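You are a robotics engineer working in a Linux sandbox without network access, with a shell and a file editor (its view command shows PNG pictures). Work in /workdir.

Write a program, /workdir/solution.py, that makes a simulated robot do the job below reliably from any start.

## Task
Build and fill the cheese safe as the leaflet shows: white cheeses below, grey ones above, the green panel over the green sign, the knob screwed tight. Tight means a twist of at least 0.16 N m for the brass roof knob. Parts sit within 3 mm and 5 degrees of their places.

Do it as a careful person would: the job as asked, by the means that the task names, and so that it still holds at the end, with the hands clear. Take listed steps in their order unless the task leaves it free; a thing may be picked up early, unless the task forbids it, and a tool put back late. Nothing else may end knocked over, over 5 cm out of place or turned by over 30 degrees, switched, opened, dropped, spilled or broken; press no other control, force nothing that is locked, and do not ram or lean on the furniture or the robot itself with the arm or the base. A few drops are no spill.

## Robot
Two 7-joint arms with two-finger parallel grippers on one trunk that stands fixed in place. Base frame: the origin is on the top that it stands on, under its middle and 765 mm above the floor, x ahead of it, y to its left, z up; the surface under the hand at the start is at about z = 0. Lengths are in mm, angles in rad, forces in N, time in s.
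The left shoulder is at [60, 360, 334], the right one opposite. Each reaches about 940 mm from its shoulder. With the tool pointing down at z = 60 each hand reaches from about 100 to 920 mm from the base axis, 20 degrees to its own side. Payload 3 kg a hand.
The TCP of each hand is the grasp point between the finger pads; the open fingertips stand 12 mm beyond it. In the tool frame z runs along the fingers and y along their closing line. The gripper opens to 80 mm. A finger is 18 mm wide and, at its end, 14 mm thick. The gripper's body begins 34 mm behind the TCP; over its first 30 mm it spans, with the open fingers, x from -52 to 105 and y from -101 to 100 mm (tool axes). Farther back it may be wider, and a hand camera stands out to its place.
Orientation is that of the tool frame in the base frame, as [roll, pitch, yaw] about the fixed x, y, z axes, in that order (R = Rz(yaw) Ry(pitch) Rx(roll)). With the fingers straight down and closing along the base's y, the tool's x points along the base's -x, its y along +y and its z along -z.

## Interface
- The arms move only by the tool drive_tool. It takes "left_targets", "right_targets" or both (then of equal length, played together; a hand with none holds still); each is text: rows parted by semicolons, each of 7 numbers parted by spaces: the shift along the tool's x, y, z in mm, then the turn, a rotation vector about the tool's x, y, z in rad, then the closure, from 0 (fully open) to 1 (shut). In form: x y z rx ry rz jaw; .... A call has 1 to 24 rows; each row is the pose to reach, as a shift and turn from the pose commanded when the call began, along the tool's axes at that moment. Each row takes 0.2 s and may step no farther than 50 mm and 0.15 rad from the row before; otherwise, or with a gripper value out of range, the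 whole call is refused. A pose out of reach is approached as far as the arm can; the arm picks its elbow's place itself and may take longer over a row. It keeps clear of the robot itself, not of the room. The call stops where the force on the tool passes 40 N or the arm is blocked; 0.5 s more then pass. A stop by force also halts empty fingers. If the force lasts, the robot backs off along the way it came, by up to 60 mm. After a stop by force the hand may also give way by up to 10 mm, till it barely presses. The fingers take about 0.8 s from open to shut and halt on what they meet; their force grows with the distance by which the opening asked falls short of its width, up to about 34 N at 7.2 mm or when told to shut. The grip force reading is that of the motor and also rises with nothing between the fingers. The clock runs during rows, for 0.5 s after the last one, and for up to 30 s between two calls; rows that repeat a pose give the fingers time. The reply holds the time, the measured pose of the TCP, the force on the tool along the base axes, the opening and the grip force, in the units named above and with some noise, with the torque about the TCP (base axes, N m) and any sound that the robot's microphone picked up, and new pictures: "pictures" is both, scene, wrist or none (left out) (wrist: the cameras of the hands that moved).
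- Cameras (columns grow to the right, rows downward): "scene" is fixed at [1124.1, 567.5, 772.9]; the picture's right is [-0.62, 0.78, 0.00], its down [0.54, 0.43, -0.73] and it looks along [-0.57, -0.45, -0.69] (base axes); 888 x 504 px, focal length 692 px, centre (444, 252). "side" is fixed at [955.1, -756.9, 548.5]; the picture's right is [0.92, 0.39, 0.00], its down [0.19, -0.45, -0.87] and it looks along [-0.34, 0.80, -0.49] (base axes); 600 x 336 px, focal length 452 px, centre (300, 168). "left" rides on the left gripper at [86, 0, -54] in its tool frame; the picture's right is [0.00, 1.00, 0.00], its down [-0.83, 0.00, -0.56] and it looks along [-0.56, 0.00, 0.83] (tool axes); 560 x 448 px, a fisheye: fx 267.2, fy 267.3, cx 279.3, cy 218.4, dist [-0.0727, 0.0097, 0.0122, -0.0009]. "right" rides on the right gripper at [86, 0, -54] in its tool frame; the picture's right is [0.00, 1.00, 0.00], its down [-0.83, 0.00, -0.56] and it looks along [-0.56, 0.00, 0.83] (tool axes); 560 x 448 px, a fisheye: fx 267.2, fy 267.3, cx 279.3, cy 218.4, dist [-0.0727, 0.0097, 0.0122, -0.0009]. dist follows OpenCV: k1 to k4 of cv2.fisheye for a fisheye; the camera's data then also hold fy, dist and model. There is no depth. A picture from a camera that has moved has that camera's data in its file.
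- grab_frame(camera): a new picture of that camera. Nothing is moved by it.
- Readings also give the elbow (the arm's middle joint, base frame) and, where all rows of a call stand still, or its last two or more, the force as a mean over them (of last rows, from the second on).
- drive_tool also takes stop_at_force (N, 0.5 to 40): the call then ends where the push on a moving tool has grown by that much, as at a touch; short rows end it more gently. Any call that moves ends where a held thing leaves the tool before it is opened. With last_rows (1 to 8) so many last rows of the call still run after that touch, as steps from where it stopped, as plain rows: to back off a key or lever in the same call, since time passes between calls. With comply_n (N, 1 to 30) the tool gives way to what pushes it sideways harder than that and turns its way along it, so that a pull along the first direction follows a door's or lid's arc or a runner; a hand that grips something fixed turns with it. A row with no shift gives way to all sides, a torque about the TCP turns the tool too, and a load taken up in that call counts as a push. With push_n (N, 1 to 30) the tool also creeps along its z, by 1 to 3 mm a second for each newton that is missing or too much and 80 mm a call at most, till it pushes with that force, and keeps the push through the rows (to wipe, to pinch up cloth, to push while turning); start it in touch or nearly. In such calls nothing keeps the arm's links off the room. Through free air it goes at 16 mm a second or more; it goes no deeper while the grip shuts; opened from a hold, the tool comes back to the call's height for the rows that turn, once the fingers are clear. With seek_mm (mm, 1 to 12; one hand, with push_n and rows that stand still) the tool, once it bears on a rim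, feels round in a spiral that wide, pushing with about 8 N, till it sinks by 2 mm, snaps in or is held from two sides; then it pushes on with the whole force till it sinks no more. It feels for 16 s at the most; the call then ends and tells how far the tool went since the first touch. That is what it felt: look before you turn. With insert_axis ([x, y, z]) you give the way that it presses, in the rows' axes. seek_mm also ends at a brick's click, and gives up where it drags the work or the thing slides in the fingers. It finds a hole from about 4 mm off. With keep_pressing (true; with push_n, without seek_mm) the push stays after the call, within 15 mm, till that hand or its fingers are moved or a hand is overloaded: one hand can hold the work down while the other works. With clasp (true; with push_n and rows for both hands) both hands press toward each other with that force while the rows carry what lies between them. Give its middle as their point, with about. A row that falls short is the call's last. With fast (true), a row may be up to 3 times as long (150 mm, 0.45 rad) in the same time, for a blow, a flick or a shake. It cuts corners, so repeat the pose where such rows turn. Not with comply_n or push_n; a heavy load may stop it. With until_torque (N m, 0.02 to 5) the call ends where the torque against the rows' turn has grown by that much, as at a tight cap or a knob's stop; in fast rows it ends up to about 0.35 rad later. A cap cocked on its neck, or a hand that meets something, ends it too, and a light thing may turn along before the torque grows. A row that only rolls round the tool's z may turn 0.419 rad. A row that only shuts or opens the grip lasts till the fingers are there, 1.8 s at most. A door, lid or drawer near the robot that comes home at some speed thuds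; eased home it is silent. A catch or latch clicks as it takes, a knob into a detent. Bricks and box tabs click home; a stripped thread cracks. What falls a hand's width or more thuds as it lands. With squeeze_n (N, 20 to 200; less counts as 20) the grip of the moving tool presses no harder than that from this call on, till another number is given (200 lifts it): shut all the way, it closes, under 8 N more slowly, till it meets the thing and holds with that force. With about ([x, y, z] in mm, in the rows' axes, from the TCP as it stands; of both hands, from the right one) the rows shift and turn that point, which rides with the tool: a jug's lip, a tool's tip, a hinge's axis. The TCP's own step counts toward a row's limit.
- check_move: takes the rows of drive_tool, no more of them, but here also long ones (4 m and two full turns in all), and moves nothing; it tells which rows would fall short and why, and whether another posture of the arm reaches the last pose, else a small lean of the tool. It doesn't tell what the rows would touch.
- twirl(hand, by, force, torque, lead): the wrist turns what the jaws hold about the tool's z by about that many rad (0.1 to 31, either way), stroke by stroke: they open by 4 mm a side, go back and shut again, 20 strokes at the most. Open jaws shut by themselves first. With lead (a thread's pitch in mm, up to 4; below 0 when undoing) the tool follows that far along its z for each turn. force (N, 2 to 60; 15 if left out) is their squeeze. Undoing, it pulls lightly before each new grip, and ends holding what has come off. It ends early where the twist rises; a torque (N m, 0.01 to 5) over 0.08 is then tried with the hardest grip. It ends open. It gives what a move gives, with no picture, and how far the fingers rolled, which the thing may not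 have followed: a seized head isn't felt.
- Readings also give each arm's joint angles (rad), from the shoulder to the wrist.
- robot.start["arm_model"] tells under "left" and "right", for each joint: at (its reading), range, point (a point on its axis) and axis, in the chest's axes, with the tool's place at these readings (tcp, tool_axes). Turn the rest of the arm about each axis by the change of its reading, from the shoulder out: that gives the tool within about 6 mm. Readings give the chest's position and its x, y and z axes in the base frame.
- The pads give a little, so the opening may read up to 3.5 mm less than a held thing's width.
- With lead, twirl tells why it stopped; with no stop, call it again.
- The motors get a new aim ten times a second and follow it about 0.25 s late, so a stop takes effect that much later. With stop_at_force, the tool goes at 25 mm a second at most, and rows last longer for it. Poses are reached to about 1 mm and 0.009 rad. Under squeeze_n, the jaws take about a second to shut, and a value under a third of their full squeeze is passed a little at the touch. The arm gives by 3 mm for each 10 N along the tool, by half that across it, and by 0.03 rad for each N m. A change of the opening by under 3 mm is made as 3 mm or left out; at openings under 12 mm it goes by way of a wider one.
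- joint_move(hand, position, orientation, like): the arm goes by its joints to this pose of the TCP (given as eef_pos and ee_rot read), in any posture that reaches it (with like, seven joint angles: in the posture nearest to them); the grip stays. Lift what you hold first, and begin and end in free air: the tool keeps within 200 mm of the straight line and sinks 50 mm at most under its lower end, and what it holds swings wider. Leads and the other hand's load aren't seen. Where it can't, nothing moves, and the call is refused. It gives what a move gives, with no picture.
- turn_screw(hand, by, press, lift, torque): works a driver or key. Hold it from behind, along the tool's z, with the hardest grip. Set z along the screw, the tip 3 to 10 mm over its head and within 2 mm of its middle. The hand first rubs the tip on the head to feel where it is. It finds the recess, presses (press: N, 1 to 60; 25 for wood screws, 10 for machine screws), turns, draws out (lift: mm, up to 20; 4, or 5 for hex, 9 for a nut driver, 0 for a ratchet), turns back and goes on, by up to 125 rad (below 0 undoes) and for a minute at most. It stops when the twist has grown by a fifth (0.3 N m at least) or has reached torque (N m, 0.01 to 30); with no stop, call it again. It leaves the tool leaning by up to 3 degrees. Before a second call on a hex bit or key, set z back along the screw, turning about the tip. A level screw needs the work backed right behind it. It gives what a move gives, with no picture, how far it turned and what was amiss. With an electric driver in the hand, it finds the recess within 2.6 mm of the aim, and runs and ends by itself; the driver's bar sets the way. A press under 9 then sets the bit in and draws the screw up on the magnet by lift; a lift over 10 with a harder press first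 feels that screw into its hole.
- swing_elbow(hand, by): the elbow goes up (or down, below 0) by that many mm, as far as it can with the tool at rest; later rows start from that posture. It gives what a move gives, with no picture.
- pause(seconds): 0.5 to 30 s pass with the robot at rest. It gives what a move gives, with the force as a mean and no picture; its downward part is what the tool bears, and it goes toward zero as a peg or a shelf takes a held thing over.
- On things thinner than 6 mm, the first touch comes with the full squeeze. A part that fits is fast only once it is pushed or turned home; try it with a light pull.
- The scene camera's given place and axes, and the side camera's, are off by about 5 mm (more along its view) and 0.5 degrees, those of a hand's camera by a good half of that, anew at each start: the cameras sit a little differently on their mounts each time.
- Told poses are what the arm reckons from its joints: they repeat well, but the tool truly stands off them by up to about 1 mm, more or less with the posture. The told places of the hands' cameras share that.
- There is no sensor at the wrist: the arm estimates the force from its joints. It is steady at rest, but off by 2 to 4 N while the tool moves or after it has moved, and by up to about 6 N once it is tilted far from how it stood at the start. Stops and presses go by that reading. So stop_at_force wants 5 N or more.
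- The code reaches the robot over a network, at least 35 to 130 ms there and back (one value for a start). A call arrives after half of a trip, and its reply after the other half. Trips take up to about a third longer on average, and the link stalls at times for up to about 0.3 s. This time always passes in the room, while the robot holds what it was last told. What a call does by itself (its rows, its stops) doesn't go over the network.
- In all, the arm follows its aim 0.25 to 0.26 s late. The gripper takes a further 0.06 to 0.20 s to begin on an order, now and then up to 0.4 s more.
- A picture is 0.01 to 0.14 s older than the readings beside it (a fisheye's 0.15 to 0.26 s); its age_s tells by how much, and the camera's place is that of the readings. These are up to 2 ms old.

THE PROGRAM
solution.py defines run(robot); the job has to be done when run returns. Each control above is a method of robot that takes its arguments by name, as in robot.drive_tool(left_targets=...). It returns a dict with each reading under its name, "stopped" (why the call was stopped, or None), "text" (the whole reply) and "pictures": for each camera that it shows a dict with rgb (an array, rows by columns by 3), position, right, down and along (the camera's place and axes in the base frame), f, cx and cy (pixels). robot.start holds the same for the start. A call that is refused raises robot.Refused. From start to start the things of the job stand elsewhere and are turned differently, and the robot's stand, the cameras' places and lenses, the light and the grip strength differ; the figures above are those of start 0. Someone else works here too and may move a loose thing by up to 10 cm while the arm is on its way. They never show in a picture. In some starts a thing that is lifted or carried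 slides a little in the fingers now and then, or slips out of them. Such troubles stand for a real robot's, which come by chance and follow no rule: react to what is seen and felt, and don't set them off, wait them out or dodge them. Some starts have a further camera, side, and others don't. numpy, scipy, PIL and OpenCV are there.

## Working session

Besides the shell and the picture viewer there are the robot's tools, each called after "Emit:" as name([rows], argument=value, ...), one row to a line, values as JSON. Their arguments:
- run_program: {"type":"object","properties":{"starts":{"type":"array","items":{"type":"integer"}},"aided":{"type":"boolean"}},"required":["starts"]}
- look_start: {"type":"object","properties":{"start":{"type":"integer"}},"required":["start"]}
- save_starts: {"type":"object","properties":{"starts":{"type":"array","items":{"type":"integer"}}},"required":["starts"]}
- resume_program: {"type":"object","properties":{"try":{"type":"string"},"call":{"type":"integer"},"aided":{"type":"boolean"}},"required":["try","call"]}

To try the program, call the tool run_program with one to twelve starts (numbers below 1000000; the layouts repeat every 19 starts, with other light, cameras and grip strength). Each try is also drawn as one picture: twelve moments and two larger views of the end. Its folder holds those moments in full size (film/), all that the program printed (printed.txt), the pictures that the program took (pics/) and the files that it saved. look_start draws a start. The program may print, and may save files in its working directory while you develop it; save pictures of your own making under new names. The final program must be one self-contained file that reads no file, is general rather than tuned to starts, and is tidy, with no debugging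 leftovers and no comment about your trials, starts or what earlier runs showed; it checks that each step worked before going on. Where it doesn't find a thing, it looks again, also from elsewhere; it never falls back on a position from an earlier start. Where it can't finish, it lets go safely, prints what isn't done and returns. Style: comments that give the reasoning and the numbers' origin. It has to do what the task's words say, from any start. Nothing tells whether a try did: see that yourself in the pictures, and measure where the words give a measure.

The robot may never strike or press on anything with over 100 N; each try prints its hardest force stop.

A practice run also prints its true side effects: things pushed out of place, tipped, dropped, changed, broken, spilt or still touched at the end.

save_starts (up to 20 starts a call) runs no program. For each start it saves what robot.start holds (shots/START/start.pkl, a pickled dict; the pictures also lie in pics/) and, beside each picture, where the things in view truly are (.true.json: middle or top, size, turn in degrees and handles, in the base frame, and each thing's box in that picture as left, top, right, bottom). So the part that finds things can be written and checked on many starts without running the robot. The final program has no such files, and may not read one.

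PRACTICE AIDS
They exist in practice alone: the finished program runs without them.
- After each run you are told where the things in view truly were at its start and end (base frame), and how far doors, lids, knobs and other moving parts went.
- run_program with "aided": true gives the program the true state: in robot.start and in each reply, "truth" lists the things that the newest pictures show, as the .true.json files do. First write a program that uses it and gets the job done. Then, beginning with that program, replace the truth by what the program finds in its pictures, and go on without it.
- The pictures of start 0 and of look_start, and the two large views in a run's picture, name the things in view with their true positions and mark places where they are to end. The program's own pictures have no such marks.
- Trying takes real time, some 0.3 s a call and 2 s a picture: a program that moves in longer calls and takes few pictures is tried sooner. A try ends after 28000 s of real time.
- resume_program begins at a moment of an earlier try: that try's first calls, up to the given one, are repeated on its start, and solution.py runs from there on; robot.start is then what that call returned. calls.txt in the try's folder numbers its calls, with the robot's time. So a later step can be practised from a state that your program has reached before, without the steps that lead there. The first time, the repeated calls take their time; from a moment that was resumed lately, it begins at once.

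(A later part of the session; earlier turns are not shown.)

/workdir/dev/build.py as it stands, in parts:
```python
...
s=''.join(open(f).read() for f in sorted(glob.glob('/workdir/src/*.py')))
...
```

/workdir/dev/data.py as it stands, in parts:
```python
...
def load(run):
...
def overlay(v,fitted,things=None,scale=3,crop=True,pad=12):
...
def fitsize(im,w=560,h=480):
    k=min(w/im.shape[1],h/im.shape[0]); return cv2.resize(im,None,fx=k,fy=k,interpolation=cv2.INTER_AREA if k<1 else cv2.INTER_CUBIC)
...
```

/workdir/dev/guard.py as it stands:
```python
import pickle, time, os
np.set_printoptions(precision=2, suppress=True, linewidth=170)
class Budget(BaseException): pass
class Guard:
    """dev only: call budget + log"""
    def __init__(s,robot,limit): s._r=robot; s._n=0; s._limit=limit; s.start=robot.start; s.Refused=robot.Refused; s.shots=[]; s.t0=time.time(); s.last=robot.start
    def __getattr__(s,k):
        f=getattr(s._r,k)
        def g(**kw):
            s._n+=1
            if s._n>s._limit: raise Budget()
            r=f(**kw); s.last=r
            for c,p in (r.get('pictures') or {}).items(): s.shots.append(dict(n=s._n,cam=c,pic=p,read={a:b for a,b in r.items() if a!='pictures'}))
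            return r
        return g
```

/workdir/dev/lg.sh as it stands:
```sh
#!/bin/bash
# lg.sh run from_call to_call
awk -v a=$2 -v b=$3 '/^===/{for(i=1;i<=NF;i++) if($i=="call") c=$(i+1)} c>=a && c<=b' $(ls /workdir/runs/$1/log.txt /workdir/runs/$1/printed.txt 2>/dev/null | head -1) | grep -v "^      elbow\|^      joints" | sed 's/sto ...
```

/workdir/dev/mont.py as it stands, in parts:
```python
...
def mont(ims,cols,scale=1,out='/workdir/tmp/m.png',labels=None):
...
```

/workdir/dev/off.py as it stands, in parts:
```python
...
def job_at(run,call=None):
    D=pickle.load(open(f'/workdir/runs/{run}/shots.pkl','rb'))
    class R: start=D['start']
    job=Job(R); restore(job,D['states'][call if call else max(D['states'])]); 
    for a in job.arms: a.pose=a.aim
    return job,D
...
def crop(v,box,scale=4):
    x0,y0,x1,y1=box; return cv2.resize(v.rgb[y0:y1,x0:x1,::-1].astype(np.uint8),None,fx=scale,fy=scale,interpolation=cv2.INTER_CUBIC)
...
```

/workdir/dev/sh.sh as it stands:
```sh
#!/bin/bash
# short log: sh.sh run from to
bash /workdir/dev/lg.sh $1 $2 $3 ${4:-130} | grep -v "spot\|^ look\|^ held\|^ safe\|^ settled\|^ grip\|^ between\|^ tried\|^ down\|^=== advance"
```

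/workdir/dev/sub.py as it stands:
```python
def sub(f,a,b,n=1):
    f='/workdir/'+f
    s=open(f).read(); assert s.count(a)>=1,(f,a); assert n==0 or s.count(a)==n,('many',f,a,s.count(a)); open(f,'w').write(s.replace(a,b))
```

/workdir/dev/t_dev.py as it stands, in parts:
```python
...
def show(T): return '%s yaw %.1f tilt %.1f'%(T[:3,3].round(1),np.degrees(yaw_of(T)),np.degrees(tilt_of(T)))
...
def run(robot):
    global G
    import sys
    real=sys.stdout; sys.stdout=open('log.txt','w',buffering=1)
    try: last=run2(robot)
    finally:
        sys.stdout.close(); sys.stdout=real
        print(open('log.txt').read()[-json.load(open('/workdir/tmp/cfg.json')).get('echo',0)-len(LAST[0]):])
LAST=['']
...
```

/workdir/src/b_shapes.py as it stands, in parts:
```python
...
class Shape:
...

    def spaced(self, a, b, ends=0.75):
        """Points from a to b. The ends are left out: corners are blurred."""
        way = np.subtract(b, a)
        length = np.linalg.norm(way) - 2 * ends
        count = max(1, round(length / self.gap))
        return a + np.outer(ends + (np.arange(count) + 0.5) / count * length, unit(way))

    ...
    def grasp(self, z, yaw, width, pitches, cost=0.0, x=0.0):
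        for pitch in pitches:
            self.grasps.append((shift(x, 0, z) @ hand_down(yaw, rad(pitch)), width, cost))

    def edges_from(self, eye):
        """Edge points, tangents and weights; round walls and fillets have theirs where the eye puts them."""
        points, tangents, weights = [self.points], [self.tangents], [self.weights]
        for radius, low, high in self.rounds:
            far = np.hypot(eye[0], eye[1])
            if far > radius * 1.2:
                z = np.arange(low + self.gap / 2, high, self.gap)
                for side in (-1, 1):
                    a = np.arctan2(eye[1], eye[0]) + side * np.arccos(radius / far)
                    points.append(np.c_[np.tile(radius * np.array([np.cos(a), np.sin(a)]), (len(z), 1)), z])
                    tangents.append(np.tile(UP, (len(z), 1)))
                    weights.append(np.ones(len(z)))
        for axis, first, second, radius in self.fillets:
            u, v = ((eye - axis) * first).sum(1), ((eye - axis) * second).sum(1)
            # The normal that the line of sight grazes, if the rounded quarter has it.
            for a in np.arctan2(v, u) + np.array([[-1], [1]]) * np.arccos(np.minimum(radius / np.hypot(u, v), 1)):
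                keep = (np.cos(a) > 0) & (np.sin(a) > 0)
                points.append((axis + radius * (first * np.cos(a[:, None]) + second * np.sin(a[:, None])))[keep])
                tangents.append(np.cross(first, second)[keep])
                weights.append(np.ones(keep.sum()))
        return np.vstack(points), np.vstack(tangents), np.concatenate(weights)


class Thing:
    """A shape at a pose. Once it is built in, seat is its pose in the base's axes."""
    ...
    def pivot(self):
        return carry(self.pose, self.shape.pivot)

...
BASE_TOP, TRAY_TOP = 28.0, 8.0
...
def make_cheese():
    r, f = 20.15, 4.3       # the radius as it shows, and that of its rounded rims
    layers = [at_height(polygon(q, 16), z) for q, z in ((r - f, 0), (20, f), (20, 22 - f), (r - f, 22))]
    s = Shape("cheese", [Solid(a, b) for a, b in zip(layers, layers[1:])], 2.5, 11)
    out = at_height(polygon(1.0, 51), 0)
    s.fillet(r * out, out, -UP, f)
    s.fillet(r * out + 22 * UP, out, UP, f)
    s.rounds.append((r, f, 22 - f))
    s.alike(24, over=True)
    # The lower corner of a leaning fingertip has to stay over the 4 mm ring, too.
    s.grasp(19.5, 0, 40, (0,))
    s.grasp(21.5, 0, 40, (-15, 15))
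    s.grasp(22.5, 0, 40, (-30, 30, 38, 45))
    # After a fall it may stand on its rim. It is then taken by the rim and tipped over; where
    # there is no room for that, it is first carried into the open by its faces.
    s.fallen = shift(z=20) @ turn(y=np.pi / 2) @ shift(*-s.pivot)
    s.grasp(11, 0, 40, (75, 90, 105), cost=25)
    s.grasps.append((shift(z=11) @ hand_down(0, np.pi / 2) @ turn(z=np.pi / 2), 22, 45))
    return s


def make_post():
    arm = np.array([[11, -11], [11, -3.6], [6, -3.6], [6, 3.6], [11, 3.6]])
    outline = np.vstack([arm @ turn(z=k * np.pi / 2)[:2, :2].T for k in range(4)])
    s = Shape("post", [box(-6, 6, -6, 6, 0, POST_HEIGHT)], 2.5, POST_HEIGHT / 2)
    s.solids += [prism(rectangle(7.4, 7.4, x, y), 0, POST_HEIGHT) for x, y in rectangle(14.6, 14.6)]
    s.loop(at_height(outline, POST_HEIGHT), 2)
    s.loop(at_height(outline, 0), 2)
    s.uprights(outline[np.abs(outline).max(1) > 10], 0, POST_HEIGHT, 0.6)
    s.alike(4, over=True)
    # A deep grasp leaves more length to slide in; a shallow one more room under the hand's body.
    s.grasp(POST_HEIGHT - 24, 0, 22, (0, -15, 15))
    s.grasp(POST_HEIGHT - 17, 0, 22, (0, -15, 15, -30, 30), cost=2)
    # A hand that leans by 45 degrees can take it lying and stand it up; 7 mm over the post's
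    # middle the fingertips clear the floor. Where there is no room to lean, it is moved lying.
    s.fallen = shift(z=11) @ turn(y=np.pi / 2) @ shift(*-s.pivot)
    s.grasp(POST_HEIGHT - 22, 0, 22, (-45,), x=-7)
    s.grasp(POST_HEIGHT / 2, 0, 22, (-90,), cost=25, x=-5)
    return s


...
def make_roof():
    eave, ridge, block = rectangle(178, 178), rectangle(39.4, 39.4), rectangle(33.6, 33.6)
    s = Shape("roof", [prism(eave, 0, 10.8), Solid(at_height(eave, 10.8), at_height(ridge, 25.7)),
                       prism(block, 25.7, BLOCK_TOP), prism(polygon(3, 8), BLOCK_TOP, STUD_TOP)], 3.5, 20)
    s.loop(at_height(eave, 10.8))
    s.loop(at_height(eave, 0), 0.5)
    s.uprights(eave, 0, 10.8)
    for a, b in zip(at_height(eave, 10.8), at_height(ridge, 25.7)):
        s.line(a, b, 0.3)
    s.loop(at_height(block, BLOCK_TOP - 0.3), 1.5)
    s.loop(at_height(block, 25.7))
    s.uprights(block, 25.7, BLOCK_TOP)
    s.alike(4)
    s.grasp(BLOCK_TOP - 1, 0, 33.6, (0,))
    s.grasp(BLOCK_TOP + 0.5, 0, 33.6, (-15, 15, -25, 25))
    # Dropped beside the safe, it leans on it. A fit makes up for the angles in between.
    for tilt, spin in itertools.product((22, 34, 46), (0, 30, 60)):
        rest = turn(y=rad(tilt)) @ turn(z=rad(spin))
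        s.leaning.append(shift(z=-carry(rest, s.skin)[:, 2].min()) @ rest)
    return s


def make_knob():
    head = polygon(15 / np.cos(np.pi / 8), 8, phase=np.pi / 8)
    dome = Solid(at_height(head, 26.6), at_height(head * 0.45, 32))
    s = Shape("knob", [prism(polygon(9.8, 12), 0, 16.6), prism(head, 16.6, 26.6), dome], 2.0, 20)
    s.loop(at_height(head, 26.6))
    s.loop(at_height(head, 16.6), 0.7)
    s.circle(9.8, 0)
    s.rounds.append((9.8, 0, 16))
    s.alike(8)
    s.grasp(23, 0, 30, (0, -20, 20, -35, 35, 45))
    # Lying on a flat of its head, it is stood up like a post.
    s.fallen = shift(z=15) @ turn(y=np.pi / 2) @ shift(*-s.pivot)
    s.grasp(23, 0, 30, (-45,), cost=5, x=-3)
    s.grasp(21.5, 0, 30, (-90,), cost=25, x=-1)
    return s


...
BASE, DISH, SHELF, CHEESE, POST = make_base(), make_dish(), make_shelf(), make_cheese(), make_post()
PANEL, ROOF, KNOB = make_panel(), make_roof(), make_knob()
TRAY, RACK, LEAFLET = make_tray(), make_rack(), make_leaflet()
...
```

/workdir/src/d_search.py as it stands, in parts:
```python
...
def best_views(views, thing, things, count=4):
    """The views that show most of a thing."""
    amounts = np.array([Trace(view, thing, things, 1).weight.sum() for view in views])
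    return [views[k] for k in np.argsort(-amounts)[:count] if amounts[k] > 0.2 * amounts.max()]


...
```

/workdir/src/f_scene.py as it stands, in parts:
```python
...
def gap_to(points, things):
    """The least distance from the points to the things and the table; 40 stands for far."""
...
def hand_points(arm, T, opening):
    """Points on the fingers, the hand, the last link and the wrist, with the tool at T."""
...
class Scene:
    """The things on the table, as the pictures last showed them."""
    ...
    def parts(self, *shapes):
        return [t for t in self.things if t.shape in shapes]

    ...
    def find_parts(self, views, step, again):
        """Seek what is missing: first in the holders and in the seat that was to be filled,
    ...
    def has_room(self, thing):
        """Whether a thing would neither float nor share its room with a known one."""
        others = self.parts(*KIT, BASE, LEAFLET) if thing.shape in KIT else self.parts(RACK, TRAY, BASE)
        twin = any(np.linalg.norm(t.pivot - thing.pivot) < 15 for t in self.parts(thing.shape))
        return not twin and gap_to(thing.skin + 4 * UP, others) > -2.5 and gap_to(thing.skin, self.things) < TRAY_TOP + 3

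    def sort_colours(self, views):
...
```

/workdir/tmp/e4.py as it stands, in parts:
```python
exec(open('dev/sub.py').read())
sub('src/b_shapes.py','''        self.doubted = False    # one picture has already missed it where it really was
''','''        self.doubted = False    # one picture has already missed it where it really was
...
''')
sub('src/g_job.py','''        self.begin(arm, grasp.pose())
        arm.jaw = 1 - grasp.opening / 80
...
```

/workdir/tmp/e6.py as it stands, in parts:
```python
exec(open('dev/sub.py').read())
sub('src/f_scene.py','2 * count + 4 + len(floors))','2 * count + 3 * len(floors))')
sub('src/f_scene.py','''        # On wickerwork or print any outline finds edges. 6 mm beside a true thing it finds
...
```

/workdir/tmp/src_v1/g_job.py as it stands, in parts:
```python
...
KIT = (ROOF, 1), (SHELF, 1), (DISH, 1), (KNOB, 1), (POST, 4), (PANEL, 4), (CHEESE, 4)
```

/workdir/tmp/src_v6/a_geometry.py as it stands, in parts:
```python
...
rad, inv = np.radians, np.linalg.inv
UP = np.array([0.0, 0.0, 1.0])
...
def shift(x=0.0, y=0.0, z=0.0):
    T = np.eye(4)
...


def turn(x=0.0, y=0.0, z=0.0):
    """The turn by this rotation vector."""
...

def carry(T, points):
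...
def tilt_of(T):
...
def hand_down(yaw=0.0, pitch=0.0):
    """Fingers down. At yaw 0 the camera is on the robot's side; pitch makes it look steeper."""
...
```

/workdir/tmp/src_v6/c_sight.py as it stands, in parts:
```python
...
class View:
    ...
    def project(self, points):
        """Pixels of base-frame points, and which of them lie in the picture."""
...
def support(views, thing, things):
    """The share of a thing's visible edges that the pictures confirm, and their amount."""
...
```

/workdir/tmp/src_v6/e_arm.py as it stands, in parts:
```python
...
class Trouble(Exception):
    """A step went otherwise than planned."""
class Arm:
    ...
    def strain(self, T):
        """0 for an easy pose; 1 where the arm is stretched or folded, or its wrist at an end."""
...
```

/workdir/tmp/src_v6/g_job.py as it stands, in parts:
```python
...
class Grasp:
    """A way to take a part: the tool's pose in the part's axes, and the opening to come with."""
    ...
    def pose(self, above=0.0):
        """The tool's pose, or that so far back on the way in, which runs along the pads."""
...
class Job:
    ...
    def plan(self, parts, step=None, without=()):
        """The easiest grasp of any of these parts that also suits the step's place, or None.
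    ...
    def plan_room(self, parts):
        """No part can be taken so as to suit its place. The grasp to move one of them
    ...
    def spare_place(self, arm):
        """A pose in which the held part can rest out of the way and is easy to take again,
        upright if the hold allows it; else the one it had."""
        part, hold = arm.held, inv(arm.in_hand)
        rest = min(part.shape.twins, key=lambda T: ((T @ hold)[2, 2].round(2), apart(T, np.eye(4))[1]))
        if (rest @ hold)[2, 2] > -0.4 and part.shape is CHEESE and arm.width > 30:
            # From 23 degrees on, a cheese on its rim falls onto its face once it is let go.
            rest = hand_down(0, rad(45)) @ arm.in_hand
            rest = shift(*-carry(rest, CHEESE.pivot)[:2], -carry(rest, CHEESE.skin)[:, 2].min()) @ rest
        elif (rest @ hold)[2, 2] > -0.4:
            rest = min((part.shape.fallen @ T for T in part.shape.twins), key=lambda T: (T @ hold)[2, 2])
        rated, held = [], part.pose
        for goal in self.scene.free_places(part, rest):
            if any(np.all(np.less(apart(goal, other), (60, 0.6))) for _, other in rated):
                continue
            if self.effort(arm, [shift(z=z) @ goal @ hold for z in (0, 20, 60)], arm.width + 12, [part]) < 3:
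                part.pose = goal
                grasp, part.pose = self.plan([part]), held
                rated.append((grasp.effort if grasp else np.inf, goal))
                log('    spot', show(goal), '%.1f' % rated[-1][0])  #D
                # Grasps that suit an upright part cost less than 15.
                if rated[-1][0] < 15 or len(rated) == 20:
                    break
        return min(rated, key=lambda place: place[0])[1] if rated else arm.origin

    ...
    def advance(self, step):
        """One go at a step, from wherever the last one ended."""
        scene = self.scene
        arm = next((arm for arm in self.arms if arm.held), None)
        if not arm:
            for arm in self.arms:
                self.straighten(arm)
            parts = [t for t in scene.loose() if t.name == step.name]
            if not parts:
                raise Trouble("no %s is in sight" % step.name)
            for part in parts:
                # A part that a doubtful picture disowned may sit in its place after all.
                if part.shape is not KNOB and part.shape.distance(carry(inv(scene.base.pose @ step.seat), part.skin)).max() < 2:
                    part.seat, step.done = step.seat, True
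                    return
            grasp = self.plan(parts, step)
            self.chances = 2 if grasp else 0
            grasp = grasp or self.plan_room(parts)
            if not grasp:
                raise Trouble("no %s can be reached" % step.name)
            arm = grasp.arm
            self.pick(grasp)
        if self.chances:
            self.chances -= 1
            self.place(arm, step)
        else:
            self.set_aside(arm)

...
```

Emit:
resume_program(try="046_start88", call=386)

```text
start 88: the program ran to its end; ended at 1233 s after 137 calls; force stops 0; side effects: none; picture: runs/047_start88/film.png
truly, at the start (base frame, mm): cheese safe base middle [506.0, 34.0, 14.0], turned 75.0 degrees; goat cheese dish middle [685.0, -214.0, 26.0], turned 173.0 degrees; cheese safe shelf middle [653.0, -337.0, 48.0], turned 89.0 degrees; white goat cheese middle [684.0, 245.0, 19.0], turned 89.0 degrees; white goat cheese middle [524.0, 248.0, 19.0], turned 89.0 degrees; ash goat cheese middle [604.0, 246.0, 19.0], turned 89.0 degrees; ash goat cheese middle [490.0, 418.0, 19.0], turned 87.0 degrees; grooved corner post middle [685.0, 304.0, 66.0], turned 89.0 degrees; grooved corner post middle [605.0, 306.0, 66.0], turned 89.0 degrees; grooved corner post middle [525.0, 308.0, 66.0], turned 89.0 degrees; grooved corner post middle [445.0, 310.0, 66.0], turned 89.0 degrees; plain gauze panel middle [447.0, 413.0, 55.0], turned 89.0 degrees; plain gauze panel middle [527.0, 412.0, 55.0], turned 89.0 degrees; plain gauze panel middle [687.0, 408.0, 55.0], turned 89.0 degrees; green gauze panel middle [607.0, 410.0, 55.0], turned 89.0 degrees; cheese safe roof middle [411.0, -320.0, 34.0], turned 143.0 degrees
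truly, at the end (base frame, mm): cheese safe base middle [506.0, 34.0, 14.0], turned 75.0 degrees; goat cheese dish middle [505.0, 34.0, 41.0], turned -105.0 degrees; cheese safe shelf middle [505.0, 35.0, 63.0], turned 75.0 degrees; white goat cheese middle [498.0, 5.0, 42.0], turned 44.0 degrees; white goat cheese middle [513.0, 63.0, 42.0], turned -106.0 degrees; ash goat cheese middle [498.0, 6.0, 85.0], turned 74.0 degrees; ash goat cheese middle [513.0, 64.0, 85.0], turned -18.0 degrees; grooved corner post middle [456.0, 120.0, 66.0], turned 75.0 degrees; grooved corner post middle [555.0, -51.0, 66.0], turned 76.0 degrees; grooved corner post middle [591.0, 85.0, 66.0], turned 75.0 degrees; grooved corner post middle [420.0, -15.0, 66.0], turned 75.0 degrees; plain gauze panel middle [523.0, 103.0, 75.0], turned -15.0 degrees; plain gauze panel middle [487.0, -33.0, 75.0], turned -15.0 degrees; plain gauze panel middle [438.0, 53.0, 75.0], turned 75.0 degrees; green gauze panel middle [573.0, 17.0, 75.0], turned 75.0 degrees; cheese safe roof middle [505.0, 35.0, 144.0], turned 165.0 degrees
done 15/16 real 471 calls 523 ['DROPPED@431', 'DROPPED@460', 'no knob can be reached@477', 'no knob can be reached@493', 'no knob can be reached@507', 'no knob can be reached@523']
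```

```bash
cd /workdir && bash dev/sh.sh 047_start88 1 400 | head -40; grep -i "knob" runs/047_start88/printed.txt | head -3 | cut -c1-200
```

```text
=== take_stock call 386 t 897 real 0
 found roof [482.6 -12.5 121.6] yaw 52.4 tilt 4.3 1.18
done 15/16 real 471 calls 523 ['DROPPED@431', 'DROPPED@460', 'no knob can be reached@477', 'no knob can be reached@493', 'no knob can be reached@507', 'no knob can be reached@523']
```

```bash
cd /workdir && bash dev/sh.sh 047_start88 386 600 | head -40; ls runs/047_start88/pics | tail -30 | tr '\n' ' '
```

```text
=== take_stock call 386 t 897 real 0
 found roof [482.6 -12.5 121.6] yaw 52.4 tilt 4.3 1.18
plan roof for seat right [482.6 -12.5 121.6] yaw 52.4 tilt 4.3 hand 2.5] yaw 52.4 tilt 4.3 open 49.6 cost 0.6
 stop: touch r6 short [-0. 0.2 3.8] [-0.1 0.1 0.2] F [0.9 -0.5 -2.3] T [-0.19, 0.16, 0.05] 
 check 0.85 free 0.85 [-0.2 0.6 0.1] [0.1 0.1 0.2]
plan knob for seat right [585. -163.6 8.] yaw 21.7 tilt 0.0 hand 1.] yaw 66.7 tilt 0.0 open 46 cost 0.3
DROP knob [600. -199.2 90.4] yaw 21.2 tilt 0.0 room 40
knob: DROPPED
=== take_stock call 431 t 1008 real 184
 found knob [599.3 -200.7 8.] yaw 22.1 tilt 0.0 1.30
plan knob for seat right [599.3 -200.7 8.] yaw 22.1 tilt 0.0 hand 1.] yaw 67.1 tilt 0.0 open 46 cost 0.1
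DROP knob [481.2 0.6 195.3] yaw 21.3 tilt 0.2 room 30
knob: DROPPED
=== take_stock call 460 t 1086 real 286
 found knob [446.5 320. 12.8] yaw -91.6 tilt 91.8 1.01
knob: no knob can be reached
=== take_stock call 477 t 1115 real 348
knob: no knob can be reached
=== take_stock call 493 t 1172 real 400
knob: no knob can be reached
=== take_stock call 507 t 1201 real 434
knob: no knob can be reached
BUDGET call 523
done 15/16 real 471 calls 523 ['DROPPED@431', 'DROPPED@460', 'no knob can be reached@477', 'no knob can be reached@493', 'no knob 
553_left.json 553_left.png 555_left.json 555_left.png 558_right.json 558_right.png 560_right.json 560_right.png 562_right.json 562_right.png 565_left.json 565_left.png 567_left.json 567_left.png 569_left.json 569_left.png 573_right.json 573_right.png 575_right.json 575_right.png 577_right.json 577_right.png 579_right.json 579_right.png 582_left.json 582_left.png 584_left.json 584_left.png 586_left.json 586_left.png 
```

```bash
cd /workdir && cat > tmp/t1.py <<'E'
exec(open('/workdir/dev/off.py').read())
run='047_start88'; V,_,D=load(run)
job,_=job_at(run,477); sc=job.scene
views=[v for v in V if 460<v.n<=477]
k=sc.parts(KNOB)
ims=[fitsize(overlay(v,k,sc.things,4,True,30),320,260) for v in best_views(views,k[0],sc.things)[:3]]
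ims+= [fitsize(v.rgb[...,::-1].astype(np.uint8),320,260) for v in views]
mont(ims,4)
E
python tmp/t1.py
```

```text
(no output)
```

View /workdir/tmp/m.png

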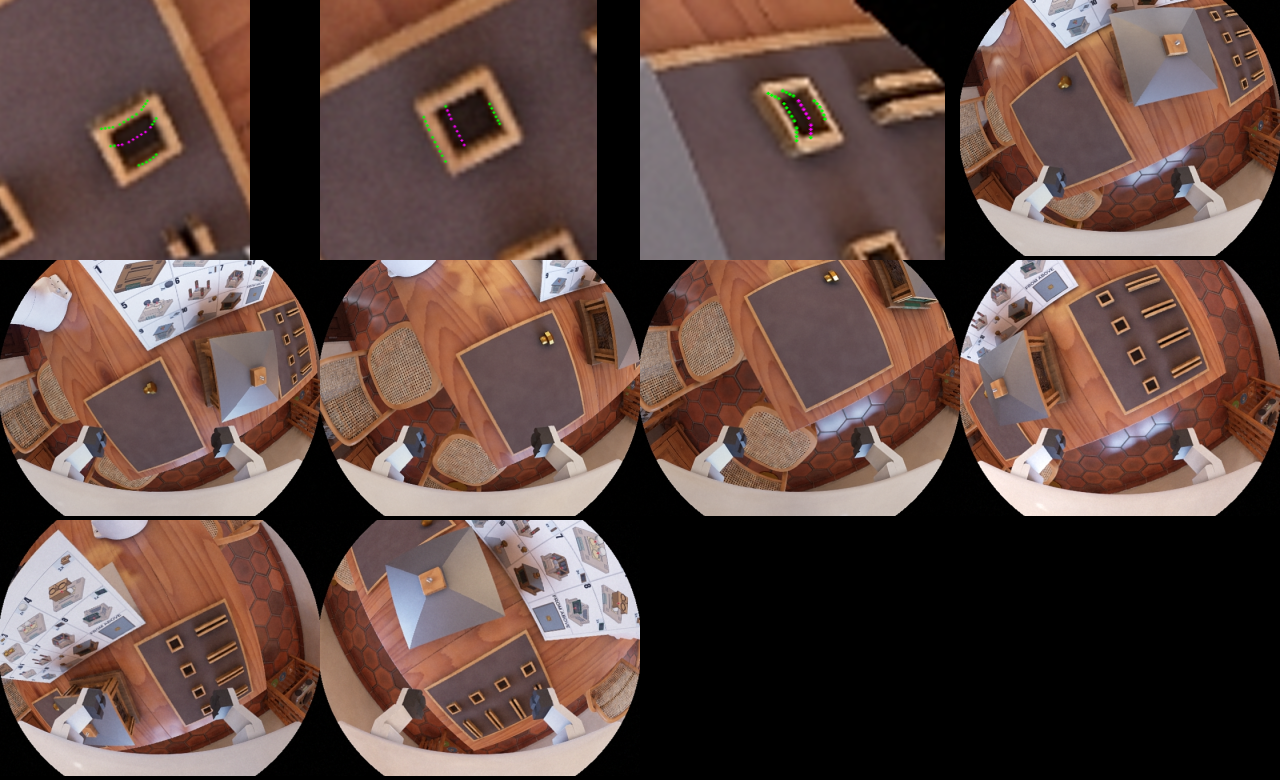

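```bash
cd /workdir && python - <<'E'
exec(open('dev/sub.py').read())
sub('src/f_scene.py','''        others = self.parts(*KIT, BASE, LEAFLET) if thing.shape in KIT else self.parts(RACK, TRAY, BASE)
''','''        others = self.parts(*KIT, BASE, LEAFLET) if thing.shape in KIT else self.parts(TRAY, BASE)
        if thing.shape not in (POST, PANEL):        # those stand inside the holders
            others += self.parts(RACK)
''')
sub('src/g_job.py','''            if not grasp:
                raise Trouble("no %s can be reached" % step.name)
''','''            if not grasp:
                for part in parts:
                    part.suspect = True
                raise Trouble("no %s can be reached" % step.name)
''')
E
cat > tmp/t1.py <<'E'
exec(open('/workdir/dev/off.py').read())
run='047_start88'; V,_,D=load(run)
job,_=job_at(run,460); sc=job.scene
views=[v for v in V if 460<v.n<=477]
pl=Scene.plausible
def spy(s,views,t):
    r=pl(s,views,t); print('  cand',show(t.pose),'%.2f %.0f'%support(best_views(views,t,s.things+[t]),t,s.things+[t]),r); return r
Scene.plausible=spy
t0=time.time(); sc.find_parts(views,job.steps[15],True); print(time.time()-t0)
k=sc.parts(KNOB) or [Thing(KNOB,shift(470,-160,8))]
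job.plan(k,job.steps[15]) or job.plan_room(k)
ims=[fitsize(overlay(v,k,sc.things,8,True,20),320,260) for v in best_views(views,k[0],sc.things)[:4]]
ims+=[fitsize(crop(v,tuple(np.r_[v.project(k[0].pivot)[0]-30,v.project(k[0].pivot)[0]+30].astype(int)),6),320,260) for v in best_views(views,k[0],sc.things)[:4]]
mont(ims,4)
E
python tmp/t1.py
```

```text
   tried [0.21]
  cand [ 787.6 -574.1   -0.5] yaw -0.3 tilt 1.5 0.65 25 False
  cand [680.2 300.8  23.8] yaw -1.9 tilt 10.2 0.46 84 False
  cand [ 724.  -479.6   -0.9] yaw 12.6 tilt 3.9 0.62 59 False
  cand [ 781.8 -567.7    7.5] yaw -0.9 tilt 1.3 0.67 26 False
  cand [302.6 207.  115.4] yaw 25.4 tilt 9.2 0.50 102 True
  cand [ 724.4 -473.5    8.3] yaw 21.3 tilt 2.9 0.64 53 False
  cand [ 686.8 -482.9    9.3] yaw 11.2 tilt 3.5 0.61 62 False
  cand [ 682.  -488.1    7.5] yaw 0.1 tilt 5.3 0.64 65 False
  cand [ 737.9 -490.7    9.1] yaw 11.9 tilt 1.9 0.65 50 False
  cand [ 450.3 -188.3   -1. ] yaw 0.1 tilt 6.2 0.50 96 True
  cand [308.7  18.4  97.2] yaw 33.4 tilt 10.1 0.48 104 False
  cand [ 707.4 -496.9    8.4] yaw 12.1 tilt 1.6 0.65 53 False
  cand [ 684.3 -533.7    0.4] yaw 11.8 tilt 1.8 0.68 59 False
  cand [ 680.  -524.4    8.7] yaw 25.6 tilt 1.2 0.66 60 False
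  cand [ 708.6 -511.1    0.5] yaw 33.6 tilt 1.3 0.71 52 False
  cand [ 687.9 -488.1    3.5] yaw 11.4 tilt 3.8 0.64 62 False
  cand [ 677.5 -555.7    7.5] yaw 21.6 tilt 2.9 0.66 39 False
  cand [ 451.  -188.1   -0. ] yaw 38.6 tilt 5.6 0.50 95 True
  cand [ 757.2 -452.1    5.3] yaw 12.3 tilt 2.9 0.51 50 False
  cand [ 840.5 -532.9    8.2] yaw 22.5 tilt 1.0 0.60 25 False
  cand [ 822.2 -507.9    0.4] yaw 0.4 tilt 2.3 0.69 26 False
  cand [ 674.7 -512.1   -2. ] yaw 0.8 tilt 4.7 0.67 63 False
  cand [ 781.9 -478.1    8.6] yaw 12.3 tilt 3.7 0.59 39 False
  cand [ 378.6 -496.4    6.7] yaw 36.3 tilt 4.0 0.68 86 False
  cand [ 406.4 -490.6   -1.8] yaw 34.6 tilt 2.7 0.66 87 False
  cand [ 353.8 -564.2   -1.2] yaw -0.9 tilt 2.2 0.65 76 False
  cand [602.4 302.1   3.5] yaw 1.3 tilt 1.9 0.55 74 True
  cand [ 704.3 -507.6    8. ] yaw 34.3 tilt 4.2 0.71 57 False
  cand [ 408.3 -521.1   -2.5] yaw 22.5 tilt 5.0 0.57 89 False
  cand [ 406.2 -517.2    7.2] yaw 24.9 tilt 4.1 0.58 91 False
  cand [ 754.3 -543.8    0.2] yaw -0.2 tilt 2.1 0.71 39 False
  cand [ 746.  -495.     0.7] yaw 21.9 tilt 4.2 0.66 46 False
  cand [ 720.4 -485.9   -0.3] yaw 35.8 tilt 1.7 0.74 58 False
  cand [ 816.2 -503.8    8.3] yaw 0.5 tilt 2.3 0.70 26 False
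  cand [523.7 303.4   2.9] yaw -2.7 tilt 2.9 0.53 71 True
  cand [ 711.  -501.5    1.2] yaw 12.3 tilt 1.8 0.67 51 False
  cand [ 275.4 -480.9    0.7] yaw 33.2 tilt 0.4 0.50 82 False
  cand [ 379.4 -558.6   -3.4] yaw 12.0 tilt 2.0 0.65 74 False
  cand [ 378.2 -472.9    6.7] yaw -1.6 tilt 2.3 0.65 91 False
  cand [ 804.6 -513.8    0.5] yaw 22.8 tilt 1.4 0.68 26 False
  cand [ 846.3 -547.2    0.2] yaw 11.5 tilt 1.5 0.60 24 False
  cand [ 731.8 -572.2    8.8] yaw 34.7 tilt 1.0 0.64 34 False
  cand [ 353.3 -478.4   11.4] yaw 33.6 tilt 1.8 0.65 89 False
  cand [ 354.9 -495.2   -1. ] yaw -2.9 tilt 2.1 0.71 84 False
  cand [ 275.6 -477.8   11. ] yaw 33.5 tilt 9.5 0.55 86 False
  cand [ 799.2 -509.7    8.4] yaw 22.7 tilt 1.1 0.70 27 False
  cand [ 356.5 -557.4    6.4] yaw -0.7 tilt 3.7 0.62 78 False
  cand [ 269.7 -118.5  183.5] yaw -89.0 tilt 92.7 0.50 42 True
  cand [679.1 289.6  34.2] yaw 84.4 tilt 97.7 0.48 88 True
  cand [603.  293.7  27.5] yaw 87.7 tilt 89.5 0.48 79 True
  cand [ 286.  -119.1  172. ] yaw -84.9 tilt 86.7 0.52 42 True
  cand [291.5 -80.6 132.5] yaw 25.4 tilt 86.3 0.50 45 True
  cand [ 283.2 -119.9  164.6] yaw -85.1 tilt 86.8 0.51 45 True
  cand [669.  301.9  24.9] yaw 0.1 tilt 88.3 0.52 59 False
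  cand [293.6 -86.  145.3] yaw 29.3 tilt 91.7 0.45 49 True
  cand [525.9 295.7  28.6] yaw 86.5 tilt 88.7 0.47 83 True
  cand [682.6 312.4  27.6] yaw -95.3 tilt 86.4 0.51 71 True
  cand [ 450.5 -200.9    8.2] yaw 91.6 tilt 84.7 0.59 69 True
  cand [ 449.6 -203.5   17.7] yaw 91.4 tilt 72.1 0.64 101 True
  cand [682.7 429.3  40.6] yaw 91.5 tilt 90.8 0.46 70 False
  cand [692.4 301.8  25.5] yaw 179.1 tilt 86.8 0.50 61 True
  cand [602.9 315.3  29.6] yaw -93.9 tilt 88.6 0.47 86 True
  cand [448.  436.9  23.7] yaw 87.8 tilt 86.0 0.51 35 True
  cand [684.3 302.   46.7] yaw 177.0 tilt 92.6 0.45 67 True
  cand [439.9 425.8  50.3] yaw 88.2 tilt 92.3 0.50 59 True
  cand [607.5 435.9  30. ] yaw 91.2 tilt 89.1 0.45 63 False
  cand [612.3 303.7  45. ] yaw 176.6 tilt 88.5 0.45 84 True
  cand [526.5 316.7  25.6] yaw -94.2 tilt 86.6 0.46 90 True
  cand [684.9 431.1  35.2] yaw 91.4 tilt 91.3 0.47 68 False
  cand [444.6 318.6  21. ] yaw -84.8 tilt 77.5 0.48 90 False
  cand [ 794.2 -456.4   22.4] yaw 35.4 tilt 90.0 0.57 45 False
  cand [ 814.8 -512.4   23.8] yaw -156.4 tilt 91.3 0.69 17 False
  cand [340.9 -95.8  35. ] yaw -18.4 tilt 90.6 0.49 68 True
   found knob [ 449.6 -203.5   17.7] yaw 91.4 tilt 72.1 0.92
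24.619460582733154
plan knob None right [ 449.6 -203.5   17.7] yaw 91.4 tilt 72.1 hand .3] yaw 91.3 tilt 17.9 open 46 cost 31.8Traceback (most recent call last):
  File "/workdir/tmp/t1.py", line 13, in <module>
    ims+=[fitsize(crop(v,tuple(np.r_[v.project(k[0].pivot)[0]-30,v.project(k[0].pivot)[0]+30].astype(int)),6),320,260) for v in best_views(views,k[0],sc.things)[:4]]
                  ~~~~^^^^^^^^^^^^^^^^^^^^^^^^^^^^^^^^^^^^^^^^^^^^^^^^^^^^^^^^^^^^^^^^^^^^^^^^^^^^^^^^^^^^^^^
  File "<string>", line 35, in crop
cv2.error: OpenCV(4.12.0) /io/opencv/modules/imgproc/src/resize.cpp:4208: error: (-215:Assertion failed) !ssize.empty() in function 'resize'
```

View /workdir/tmp/m.png

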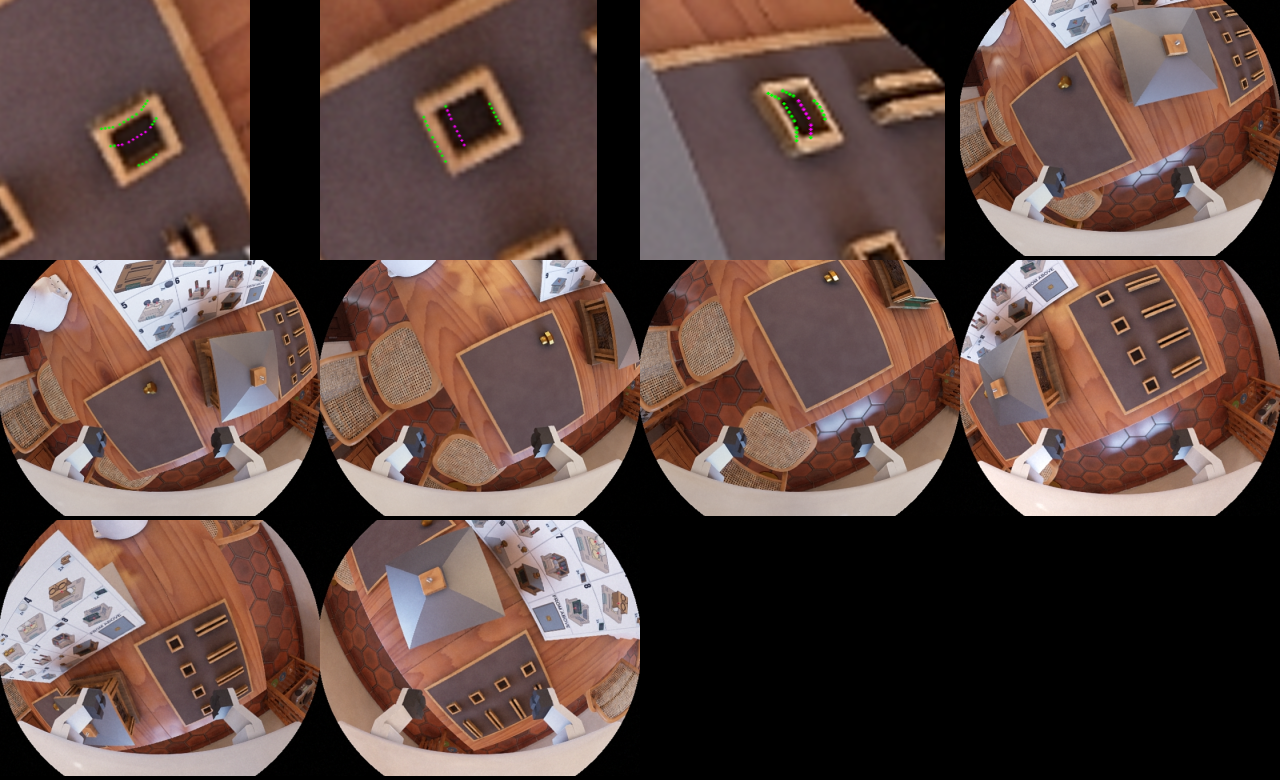

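```bash
cd /workdir && python - <<'E'
exec(open('dev/sub.py').read())
sub('src/b_shapes.py','''    # Lying on a flat of its head, it is stood up like a post.
    s.fallen = shift(z=15) @ turn(y=np.pi / 2) @ shift(*-s.pivot)
''','''    # Toppled, it rests on its neck's rim and its head's edge, and is stood up like a post.
    s.fallen = s.resting(turn(y=np.arctan2(16.6, 15 - 9.8)))
''')
sub('src/b_shapes.py','''    s.grasp(21.5, 0, 30, (-90,), cost=25, x=-1)
''','''    s.grasp(23, 0, 30, (-73,), cost=25)
''')
sub('src/b_shapes.py','''    for tilt, spin in itertools.product((22, 34, 46), (0, 30, 60)):
        rest = turn(y=rad(tilt)) @ turn(z=rad(spin))
        s.leaning.append(shift(z=-carry(rest, s.skin)[:, 2].min()) @ rest)
''','''    s.leaning = [s.resting(turn(y=rad(tilt)) @ turn(z=rad(spin))) for tilt in (22, 34, 46) for spin in (0, 30, 60)]
''')
sub('src/b_shapes.py','''    s.fallen = shift(z=20) @ turn(y=np.pi / 2) @ shift(*-s.pivot)
''','''    s.fallen = s.resting(turn(y=np.pi / 2))
''')
sub('src/b_shapes.py','''    s.fallen = shift(z=11) @ turn(y=np.pi / 2) @ shift(*-s.pivot)
''','''    s.fallen = s.resting(turn(y=np.pi / 2))
''')
sub('src/b_shapes.py','''    def spaced(self''','''    def resting(self, T):
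        """The pose, turned like T, in which it touches the floor with its middle over the origin."""
        return shift(*-carry(T, self.pivot)[:2], -carry(T, self.skin)[:, 2].min()) @ T

    def spaced(self''')
sub('src/g_job.py','''            rest = hand_down(0, rad(45)) @ arm.in_hand
            rest = shift(*-carry(rest, CHEESE.pivot)[:2], -carry(rest, CHEESE.skin)[:, 2].min()) @ rest
''','''            rest = CHEESE.resting(hand_down(0, rad(45)) @ arm.in_hand)
''')
E
cat > tmp/t1.py <<'E'
exec(open('/workdir/dev/off.py').read())
print(CHEESE.fallen[:3,3],POST.fallen[:3,3],KNOB.fallen[:3,3])
run='047_start88'; V,_,D=load(run)
for a,b in ((460,477),(477,493),(493,507)):
  job,_=job_at(run,460); sc=job.scene
  views=[v for v in V if a<v.n<=b]
  import inspect
  src=open('/workdir/src/f_scene.py').read()
  hr=Scene.has_room
  import sys
  def tr(frame,ev,arg):
      if frame.f_code.co_name=='find' and ev=='return' and frame.f_locals.get('rated'):
          print([('%.2f'%r,tuple(t.pivot.round().astype(int).tolist()),round(np.degrees(tilt_of(t.pose)))) for r,t in sorted(frame.f_locals['rated'],key=lambda c:-c[0])[:5]])
  sys.setprofile(tr); sc.find_parts(views,job.steps[15],True); sys.setprofile(None)
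  k=sc.parts(KNOB)
  job.plan(k,job.steps[15]) or job.plan_room(k)
for hold,w,c in KNOB.grasps[-3:]:
  for tw in KNOB.twins:
    g=Grasp(job.right,k[0],tw@hold,w,w+16); T=g.pose()
    if T[2,2]<-0.8: print(c,show(T@inv(hand_down())),'%.2f'%job.right.strain(T),[round(gap_to(hand_points(job.right,g.pose(z),w+16),[t for t in sc.things if t is not k[0]]),1) for z in (0,35,90)])
ims=[fitsize(overlay(v,k,sc.things,8,True,15),320,260) for v in best_views(views,k[0],sc.things)[:4]]
mont(ims,4)
E
python tmp/t1.py
```

```text
[-11.   0.  20.] [-57.5   0.   11. ] [-19.09   0.     9.35]
   tried [0.21]
   found knob [ 449.6 -203.1   17.3] yaw 91.2 tilt 70.4 0.96
[('0.96', (449, -184, 24), 70), ('0.89', (449, -184, 24), 71), ('0.81', (608, 453, 28), 71), ('0.80', (606, 315, 25), 66), ('0.80', (449, 460, 28), 69)]
   tried [0.29]
   found knob [ 448.8 -204.    17.1] yaw 90.7 tilt 74.1 0.95
[('0.95', (449, -185, 23), 74), ('0.90', (449, -185, 22), 75), ('0.88', (449, -185, 23), 73), ('0.86', (295, -54, 161), 65), ('0.82', (688, 304, 28), 72)]
plan knob None right [ 448.8 -204.    17.1] yaw 90.7 tilt 74.1 hand 3.4] yaw 90.5 tilt 1.1 open 46 cost 34.8
   tried [0.36]
   found knob [ 449.8 -203.7   17.7] yaw 91.7 tilt 73.0 0.89
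[('0.89', (449, -185, 24), 73), ('0.86', (449, -185, 22), 74), ('0.85', (450, -184, 25), 71), ('0.73', (449, -186, 18), 3), ('0.69', (695, 311, 47), 73)]
0.0 [ 449.1 -181.7   24.4] yaw -88.2 tilt 28.0 1.42 [np.float64(-5.1), np.float64(8.9), np.float64(1.2)]
5 [ 449.1 -182.5   27.3] yaw 91.8 tilt 28.0 0.00 [np.float64(-5.0), np.float64(11.9), 40.0]
25 [ 449.1 -181.7   24.4] yaw 91.8 tilt 0.2 1.09 [np.float64(4.3), np.float64(35.3), 40.0]
```

View /workdir/tmp/m.png

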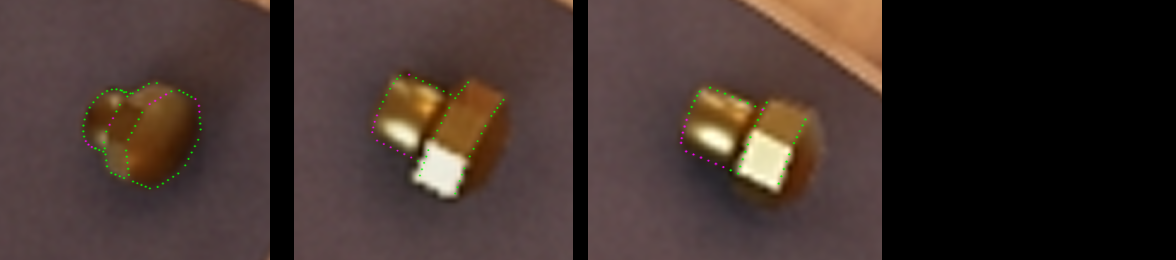

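```bash
cd /workdir && python - <<'E'
exec(open('dev/sub.py').read())
sub('src/b_shapes.py','''    s.grasp(23, 0, 30, (-45,), cost=5, x=-3)
    s.grasp(23, 0, 30, (-73,), cost=25)
''','''    for side in (-1, 1):
        s.grasp(23, 0, 30, (45 * side,), cost=5, x=3 * side)
        s.grasp(23, 0, 30, (73 * side,), cost=25)
''')
sub('src/f_scene.py','''        return not twin and gap_to(thing.skin + 4 * UP, others) > -2.5 and gap_to(thing.skin, self.things) < TRAY_TOP + 3
''','''        borne = gap_to(thing.skin, self.parts(*KIT, BASE, RACK)) < TRAY_TOP + 3
        return borne and not twin and gap_to(thing.skin + 4 * UP, others) > -2.5
''')
import json
json.dump({"steps":16,"resume":["047_start88",460],"budget":900,"echo":0},open('tmp/cfg.json','w'))
E
python dev/build.py guard.py t_dev.py
```

```text
2024 lines
```

Emit:
resume_program(try="047_start88", call=460)

```text
start 88: the program ran to its end; ended at 1980 s after 311 calls; force stops 0; side effects: none; picture: runs/048_start88/film.png
truly, at the start (base frame, mm): cheese safe base middle [506.0, 34.0, 14.0], turned 75.0 degrees; goat cheese dish middle [685.0, -214.0, 26.0], turned 173.0 degrees; cheese safe shelf middle [653.0, -337.0, 48.0], turned 89.0 degrees; white goat cheese middle [684.0, 245.0, 19.0], turned 89.0 degrees; white goat cheese middle [524.0, 248.0, 19.0], turned 89.0 degrees; ash goat cheese middle [604.0, 246.0, 19.0], turned 89.0 degrees; ash goat cheese middle [490.0, 418.0, 19.0], turned 87.0 degrees; grooved corner post middle [685.0, 304.0, 66.0], turned 89.0 degrees; grooved corner post middle [605.0, 306.0, 66.0], turned 89.0 degrees; grooved corner post middle [525.0, 308.0, 66.0], turned 89.0 degrees; grooved corner post middle [445.0, 310.0, 66.0], turned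 89.0 degrees; plain gauze panel middle [447.0, 413.0, 55.0], turned 89.0 degrees; plain gauze panel middle [527.0, 412.0, 55.0], turned 89.0 degrees; plain gauze panel middle [687.0, 408.0, 55.0], turned 89.0 degrees; green gauze panel middle [607.0, 410.0, 55.0], turned 89.0 degrees; cheese safe roof middle [411.0, -320.0, 34.0], turned 143.0 degrees
truly, at the end (base frame, mm): cheese safe base middle [506.0, 34.0, 14.0], turned 75.0 degrees; goat cheese dish middle [505.0, 34.0, 41.0], turned -105.0 degrees; cheese safe shelf middle [505.0, 35.0, 63.0], turned 75.0 degrees; white goat cheese middle [498.0, 5.0, 42.0], turned 44.0 degrees; white goat cheese middle [513.0, 63.0, 42.0], turned -106.0 degrees; ash goat cheese middle [498.0, 6.0, 85.0], turned 74.0 degrees; grooved corner post middle [456.0, 120.0, 66.0], turned 75.0 degrees; grooved corner post middle [555.0, -51.0, 66.0], turned 76.0 degrees; grooved corner post middle [591.0, 85.0, 66.0], turned 75.0 degrees; grooved corner post middle [420.0, -15.0, 66.0], turned 75.0 degrees; plain gauze panel middle [523.0, 103.0, 75.0], turned -15.0 degrees; plain gauze panel middle [487.0, -33.0, 75.0], turned -15.0 degrees; plain gauze panel middle [438.0, 53.0, 75.0], turned 75.0 degrees; green gauze panel middle [573.0, 17.0, 75.0], turned 75.0 degrees; cheese safe roof middle [505.0, 35.0, 144.0], turned 165.0 degrees; brass roof knob middle [442.0, -199.0, 24.0], turned 113.0 degrees
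done 15/16 real 1208 calls 771 ['no knob can be reached@734']
```

```bash
cd /workdir && bash dev/lg.sh 048_start88 460 800 150 | grep -v "spot\|tried" | head -70
```

```text
=== take_stock call 460 t 1086 real 0
 found knob [449.5 -202.8 17.6] yaw 90.4 tilt 70.3 0.97
=== advance knob call 477 t 1114 real 58
plan knob None left [449.5 -202.8 17.6] yaw 90.4 tilt 70.3 hand .3] yaw -89.3 tilt 2.7 open 46 cost 31.1
 look 0.55 [0. -0. 0.8] [-2.5 -0. -0.7]
 look 0.65 [0.2 -1. -0.9] [-0.8 0.5 0.3]
 between 0.67 [-0.2 -0.2 -0.4] [1.1 0.2 -0.2]
 grip 29.7 34.2 [-0.4 0.5 0.3]
 held 0.67 [-0.3 -0.3 -0.] [0. 0. 0.] 
 aside knob [422.9 -200. 17.4] yaw 0.0 tilt 72.6
 held 0.74 [0.1 -0.1 0.] [-0. 0. 0.] 
 stop: touch r5 short [0.1 -0.1 4.1] [-0. 0.1 -0.1] F [0.1 0.8 1.8] T [0.13, 0.04, 0.12] 
 down: h -0.1 [0.1 0.8 1.8]
=== take_stock call 496 t 1180 real 126
 found knob [423.2 -200.7 16.2] yaw -1.0 tilt 72.5 0.89
=== advance knob call 514 t 1219 real 190
plan knob None right [423.2 -200.7 16.2] yaw -1.0 tilt 72.5 hand .] yaw -0.6 tilt 27.5 open 46 cost 10.8
 look 0.64 [0.5 -0.5 0.2] [0. 0.7 -0.3]
 look 0.62 [-0.5 -0. 2.] [0.2 -0.7 0.1]
 between 0.55 [-0.2 0.3 0.1] [0.1 0.3 -0.1]
 grip 29.0 33.5 [1.4 -0.9 1.7]
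 held 0.69 [-0. 0.1 -0.] [-0. 0. 0.] 
 aside knob [423.3 -201.2 18.4] yaw -1.1 tilt 72.6
 held 0.66 [0. 0. -0.] [-0. 0. 0.] 
 stop: touch r4 short [-0.5 -0.1 4.] [0. 0.1 -0.] F [2.2 1. 1.] T [-0.06, 0.31, 0.08] 
 down: h 0.0 [2.2 1. 1.]
=== take_stock call 531 t 1285 real 271
 found knob [422. -201.4 15.3] yaw 0.7 tilt 73.3 0.89
=== advance knob call 545 t 1310 real 319
plan knob None right [422. -201.4 15.3] yaw 0.7 tilt 73.3 hand 4.8] yaw 0.6 tilt 28.3 open 46 cost 11.8
 look 0.61 [1. 0.5 0.3] [0. 1. -0.9]
 look 0.62 [-0.7 -0. 3.5] [-0.2 -0.1 -0.1]
 between 0.53 [0.1 0. 0.] [0. 0. -0.1]
 grip 29.0 33.9 [2.4 -0.2 0.9]
 held 0.67 [0. 0.1 0.] [-0. -0. 0.] 
 aside knob [422.2 -201. 19.1] yaw -0.4 tilt 74.2
 held 0.63 [0. -0. 0.] [-0. -0. 0.] 
 stop: touch r3 short [-0.1 0.2 3.7] [0. -0. 0.1] F [3.5 1. 0.4] T [-0.13, 0.33, 0.0] 
 down: h -0.1 [3.5 1. 0.4]
=== take_stock call 561 t 1372 real 392
 found knob [422.7 -200.9 16.3] yaw -0.1 tilt 71.9 0.89
=== advance knob call 577 t 1397 real 445
plan knob None right [422.7 -200.9 16.3] yaw -0.1 tilt 71.9 hand 6.3] yaw 0.0 tilt 26.9 open 46 cost 9.8
 look 0.63 [0.2 -0.9 0.3] [-0. 0.9 0.4]
 look 0.65 [-0.7 0.9 2.8] [0.4 0.8 -0.2]
 between 0.58 [-0.1 0.2 -0.] [0.1 -0.1 -0.5]
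 grip 29.0 34.4 [0.9 1.4 1.2]
 held 0.70 [0.4 0.1 0.] [-0. -0. 0.] 
 aside knob [422.2 -201. 19.4] yaw 0.4 tilt 73.6
 held 0.67 [-0. -0. 0.] [-0. -0. 0.] 
 stop: touch r4 short [-0.1 0.1 4.3] [0. -0. -0.] F [4. -1.8 0.1] T [0.15, 0.26, 0.09] 
 down: h -0.0 [4. -1.8 0.1]
=== take_stock call 594 t 1465 real 516
 found knob [422.8 -201. 16.3] yaw -0.0 tilt 71.9 0.93
=== advance knob call 610 t 1493 real 571
plan knob None right [422.8 -201. 16.3] yaw -0.0 tilt 71.9 hand 6.3] yaw 0.1 tilt 26.9 open 46 cost 9.9
 look 0.60 [0.3 -0. 0.3] [0. 0.9 -0.4]
 look 0.64 [-0.8 -0.1 2.3] [-0.4 0.8 -0.]
 between 0.59 [0.4 0.4 0.] [0.1 0.1 -0.3]
 grip 29.0 34.0 [2.7 0.8 2.]
 held 0.66 [-0.4 0.1 -0.] [-0. 0. 0.] 
 aside knob [422.4 -201.1 18.9] yaw -0.8 tilt 73.7
 held 0.67 [-0. 0. -0.] [-0. 0. -0.] 
 stop: touch r4 short [0.4 0.1 3.2] [-0. 0. -0.] F [2.6 -3.2 1.9] T [0.32, 0.09, -0.19] 
 down: h -0.4 [2.6 -3.2 1.9]
=== take_stock call 626 t 1558 real 651
 found knob [422.7 -201.5 16.3] yaw 2.0 tilt 72.9 0.88
=== advance knob call 640 t 1582 real 700
plan knob None right [422.7 -201.5 16.3] yaw 2.0 tilt 72.9 hand 5.9] yaw 1.3 tilt 27.9 open 46 cost 11.3
 look 0.68 [0.1 0.1 0.3] [0. 0.8 -0.2]
```

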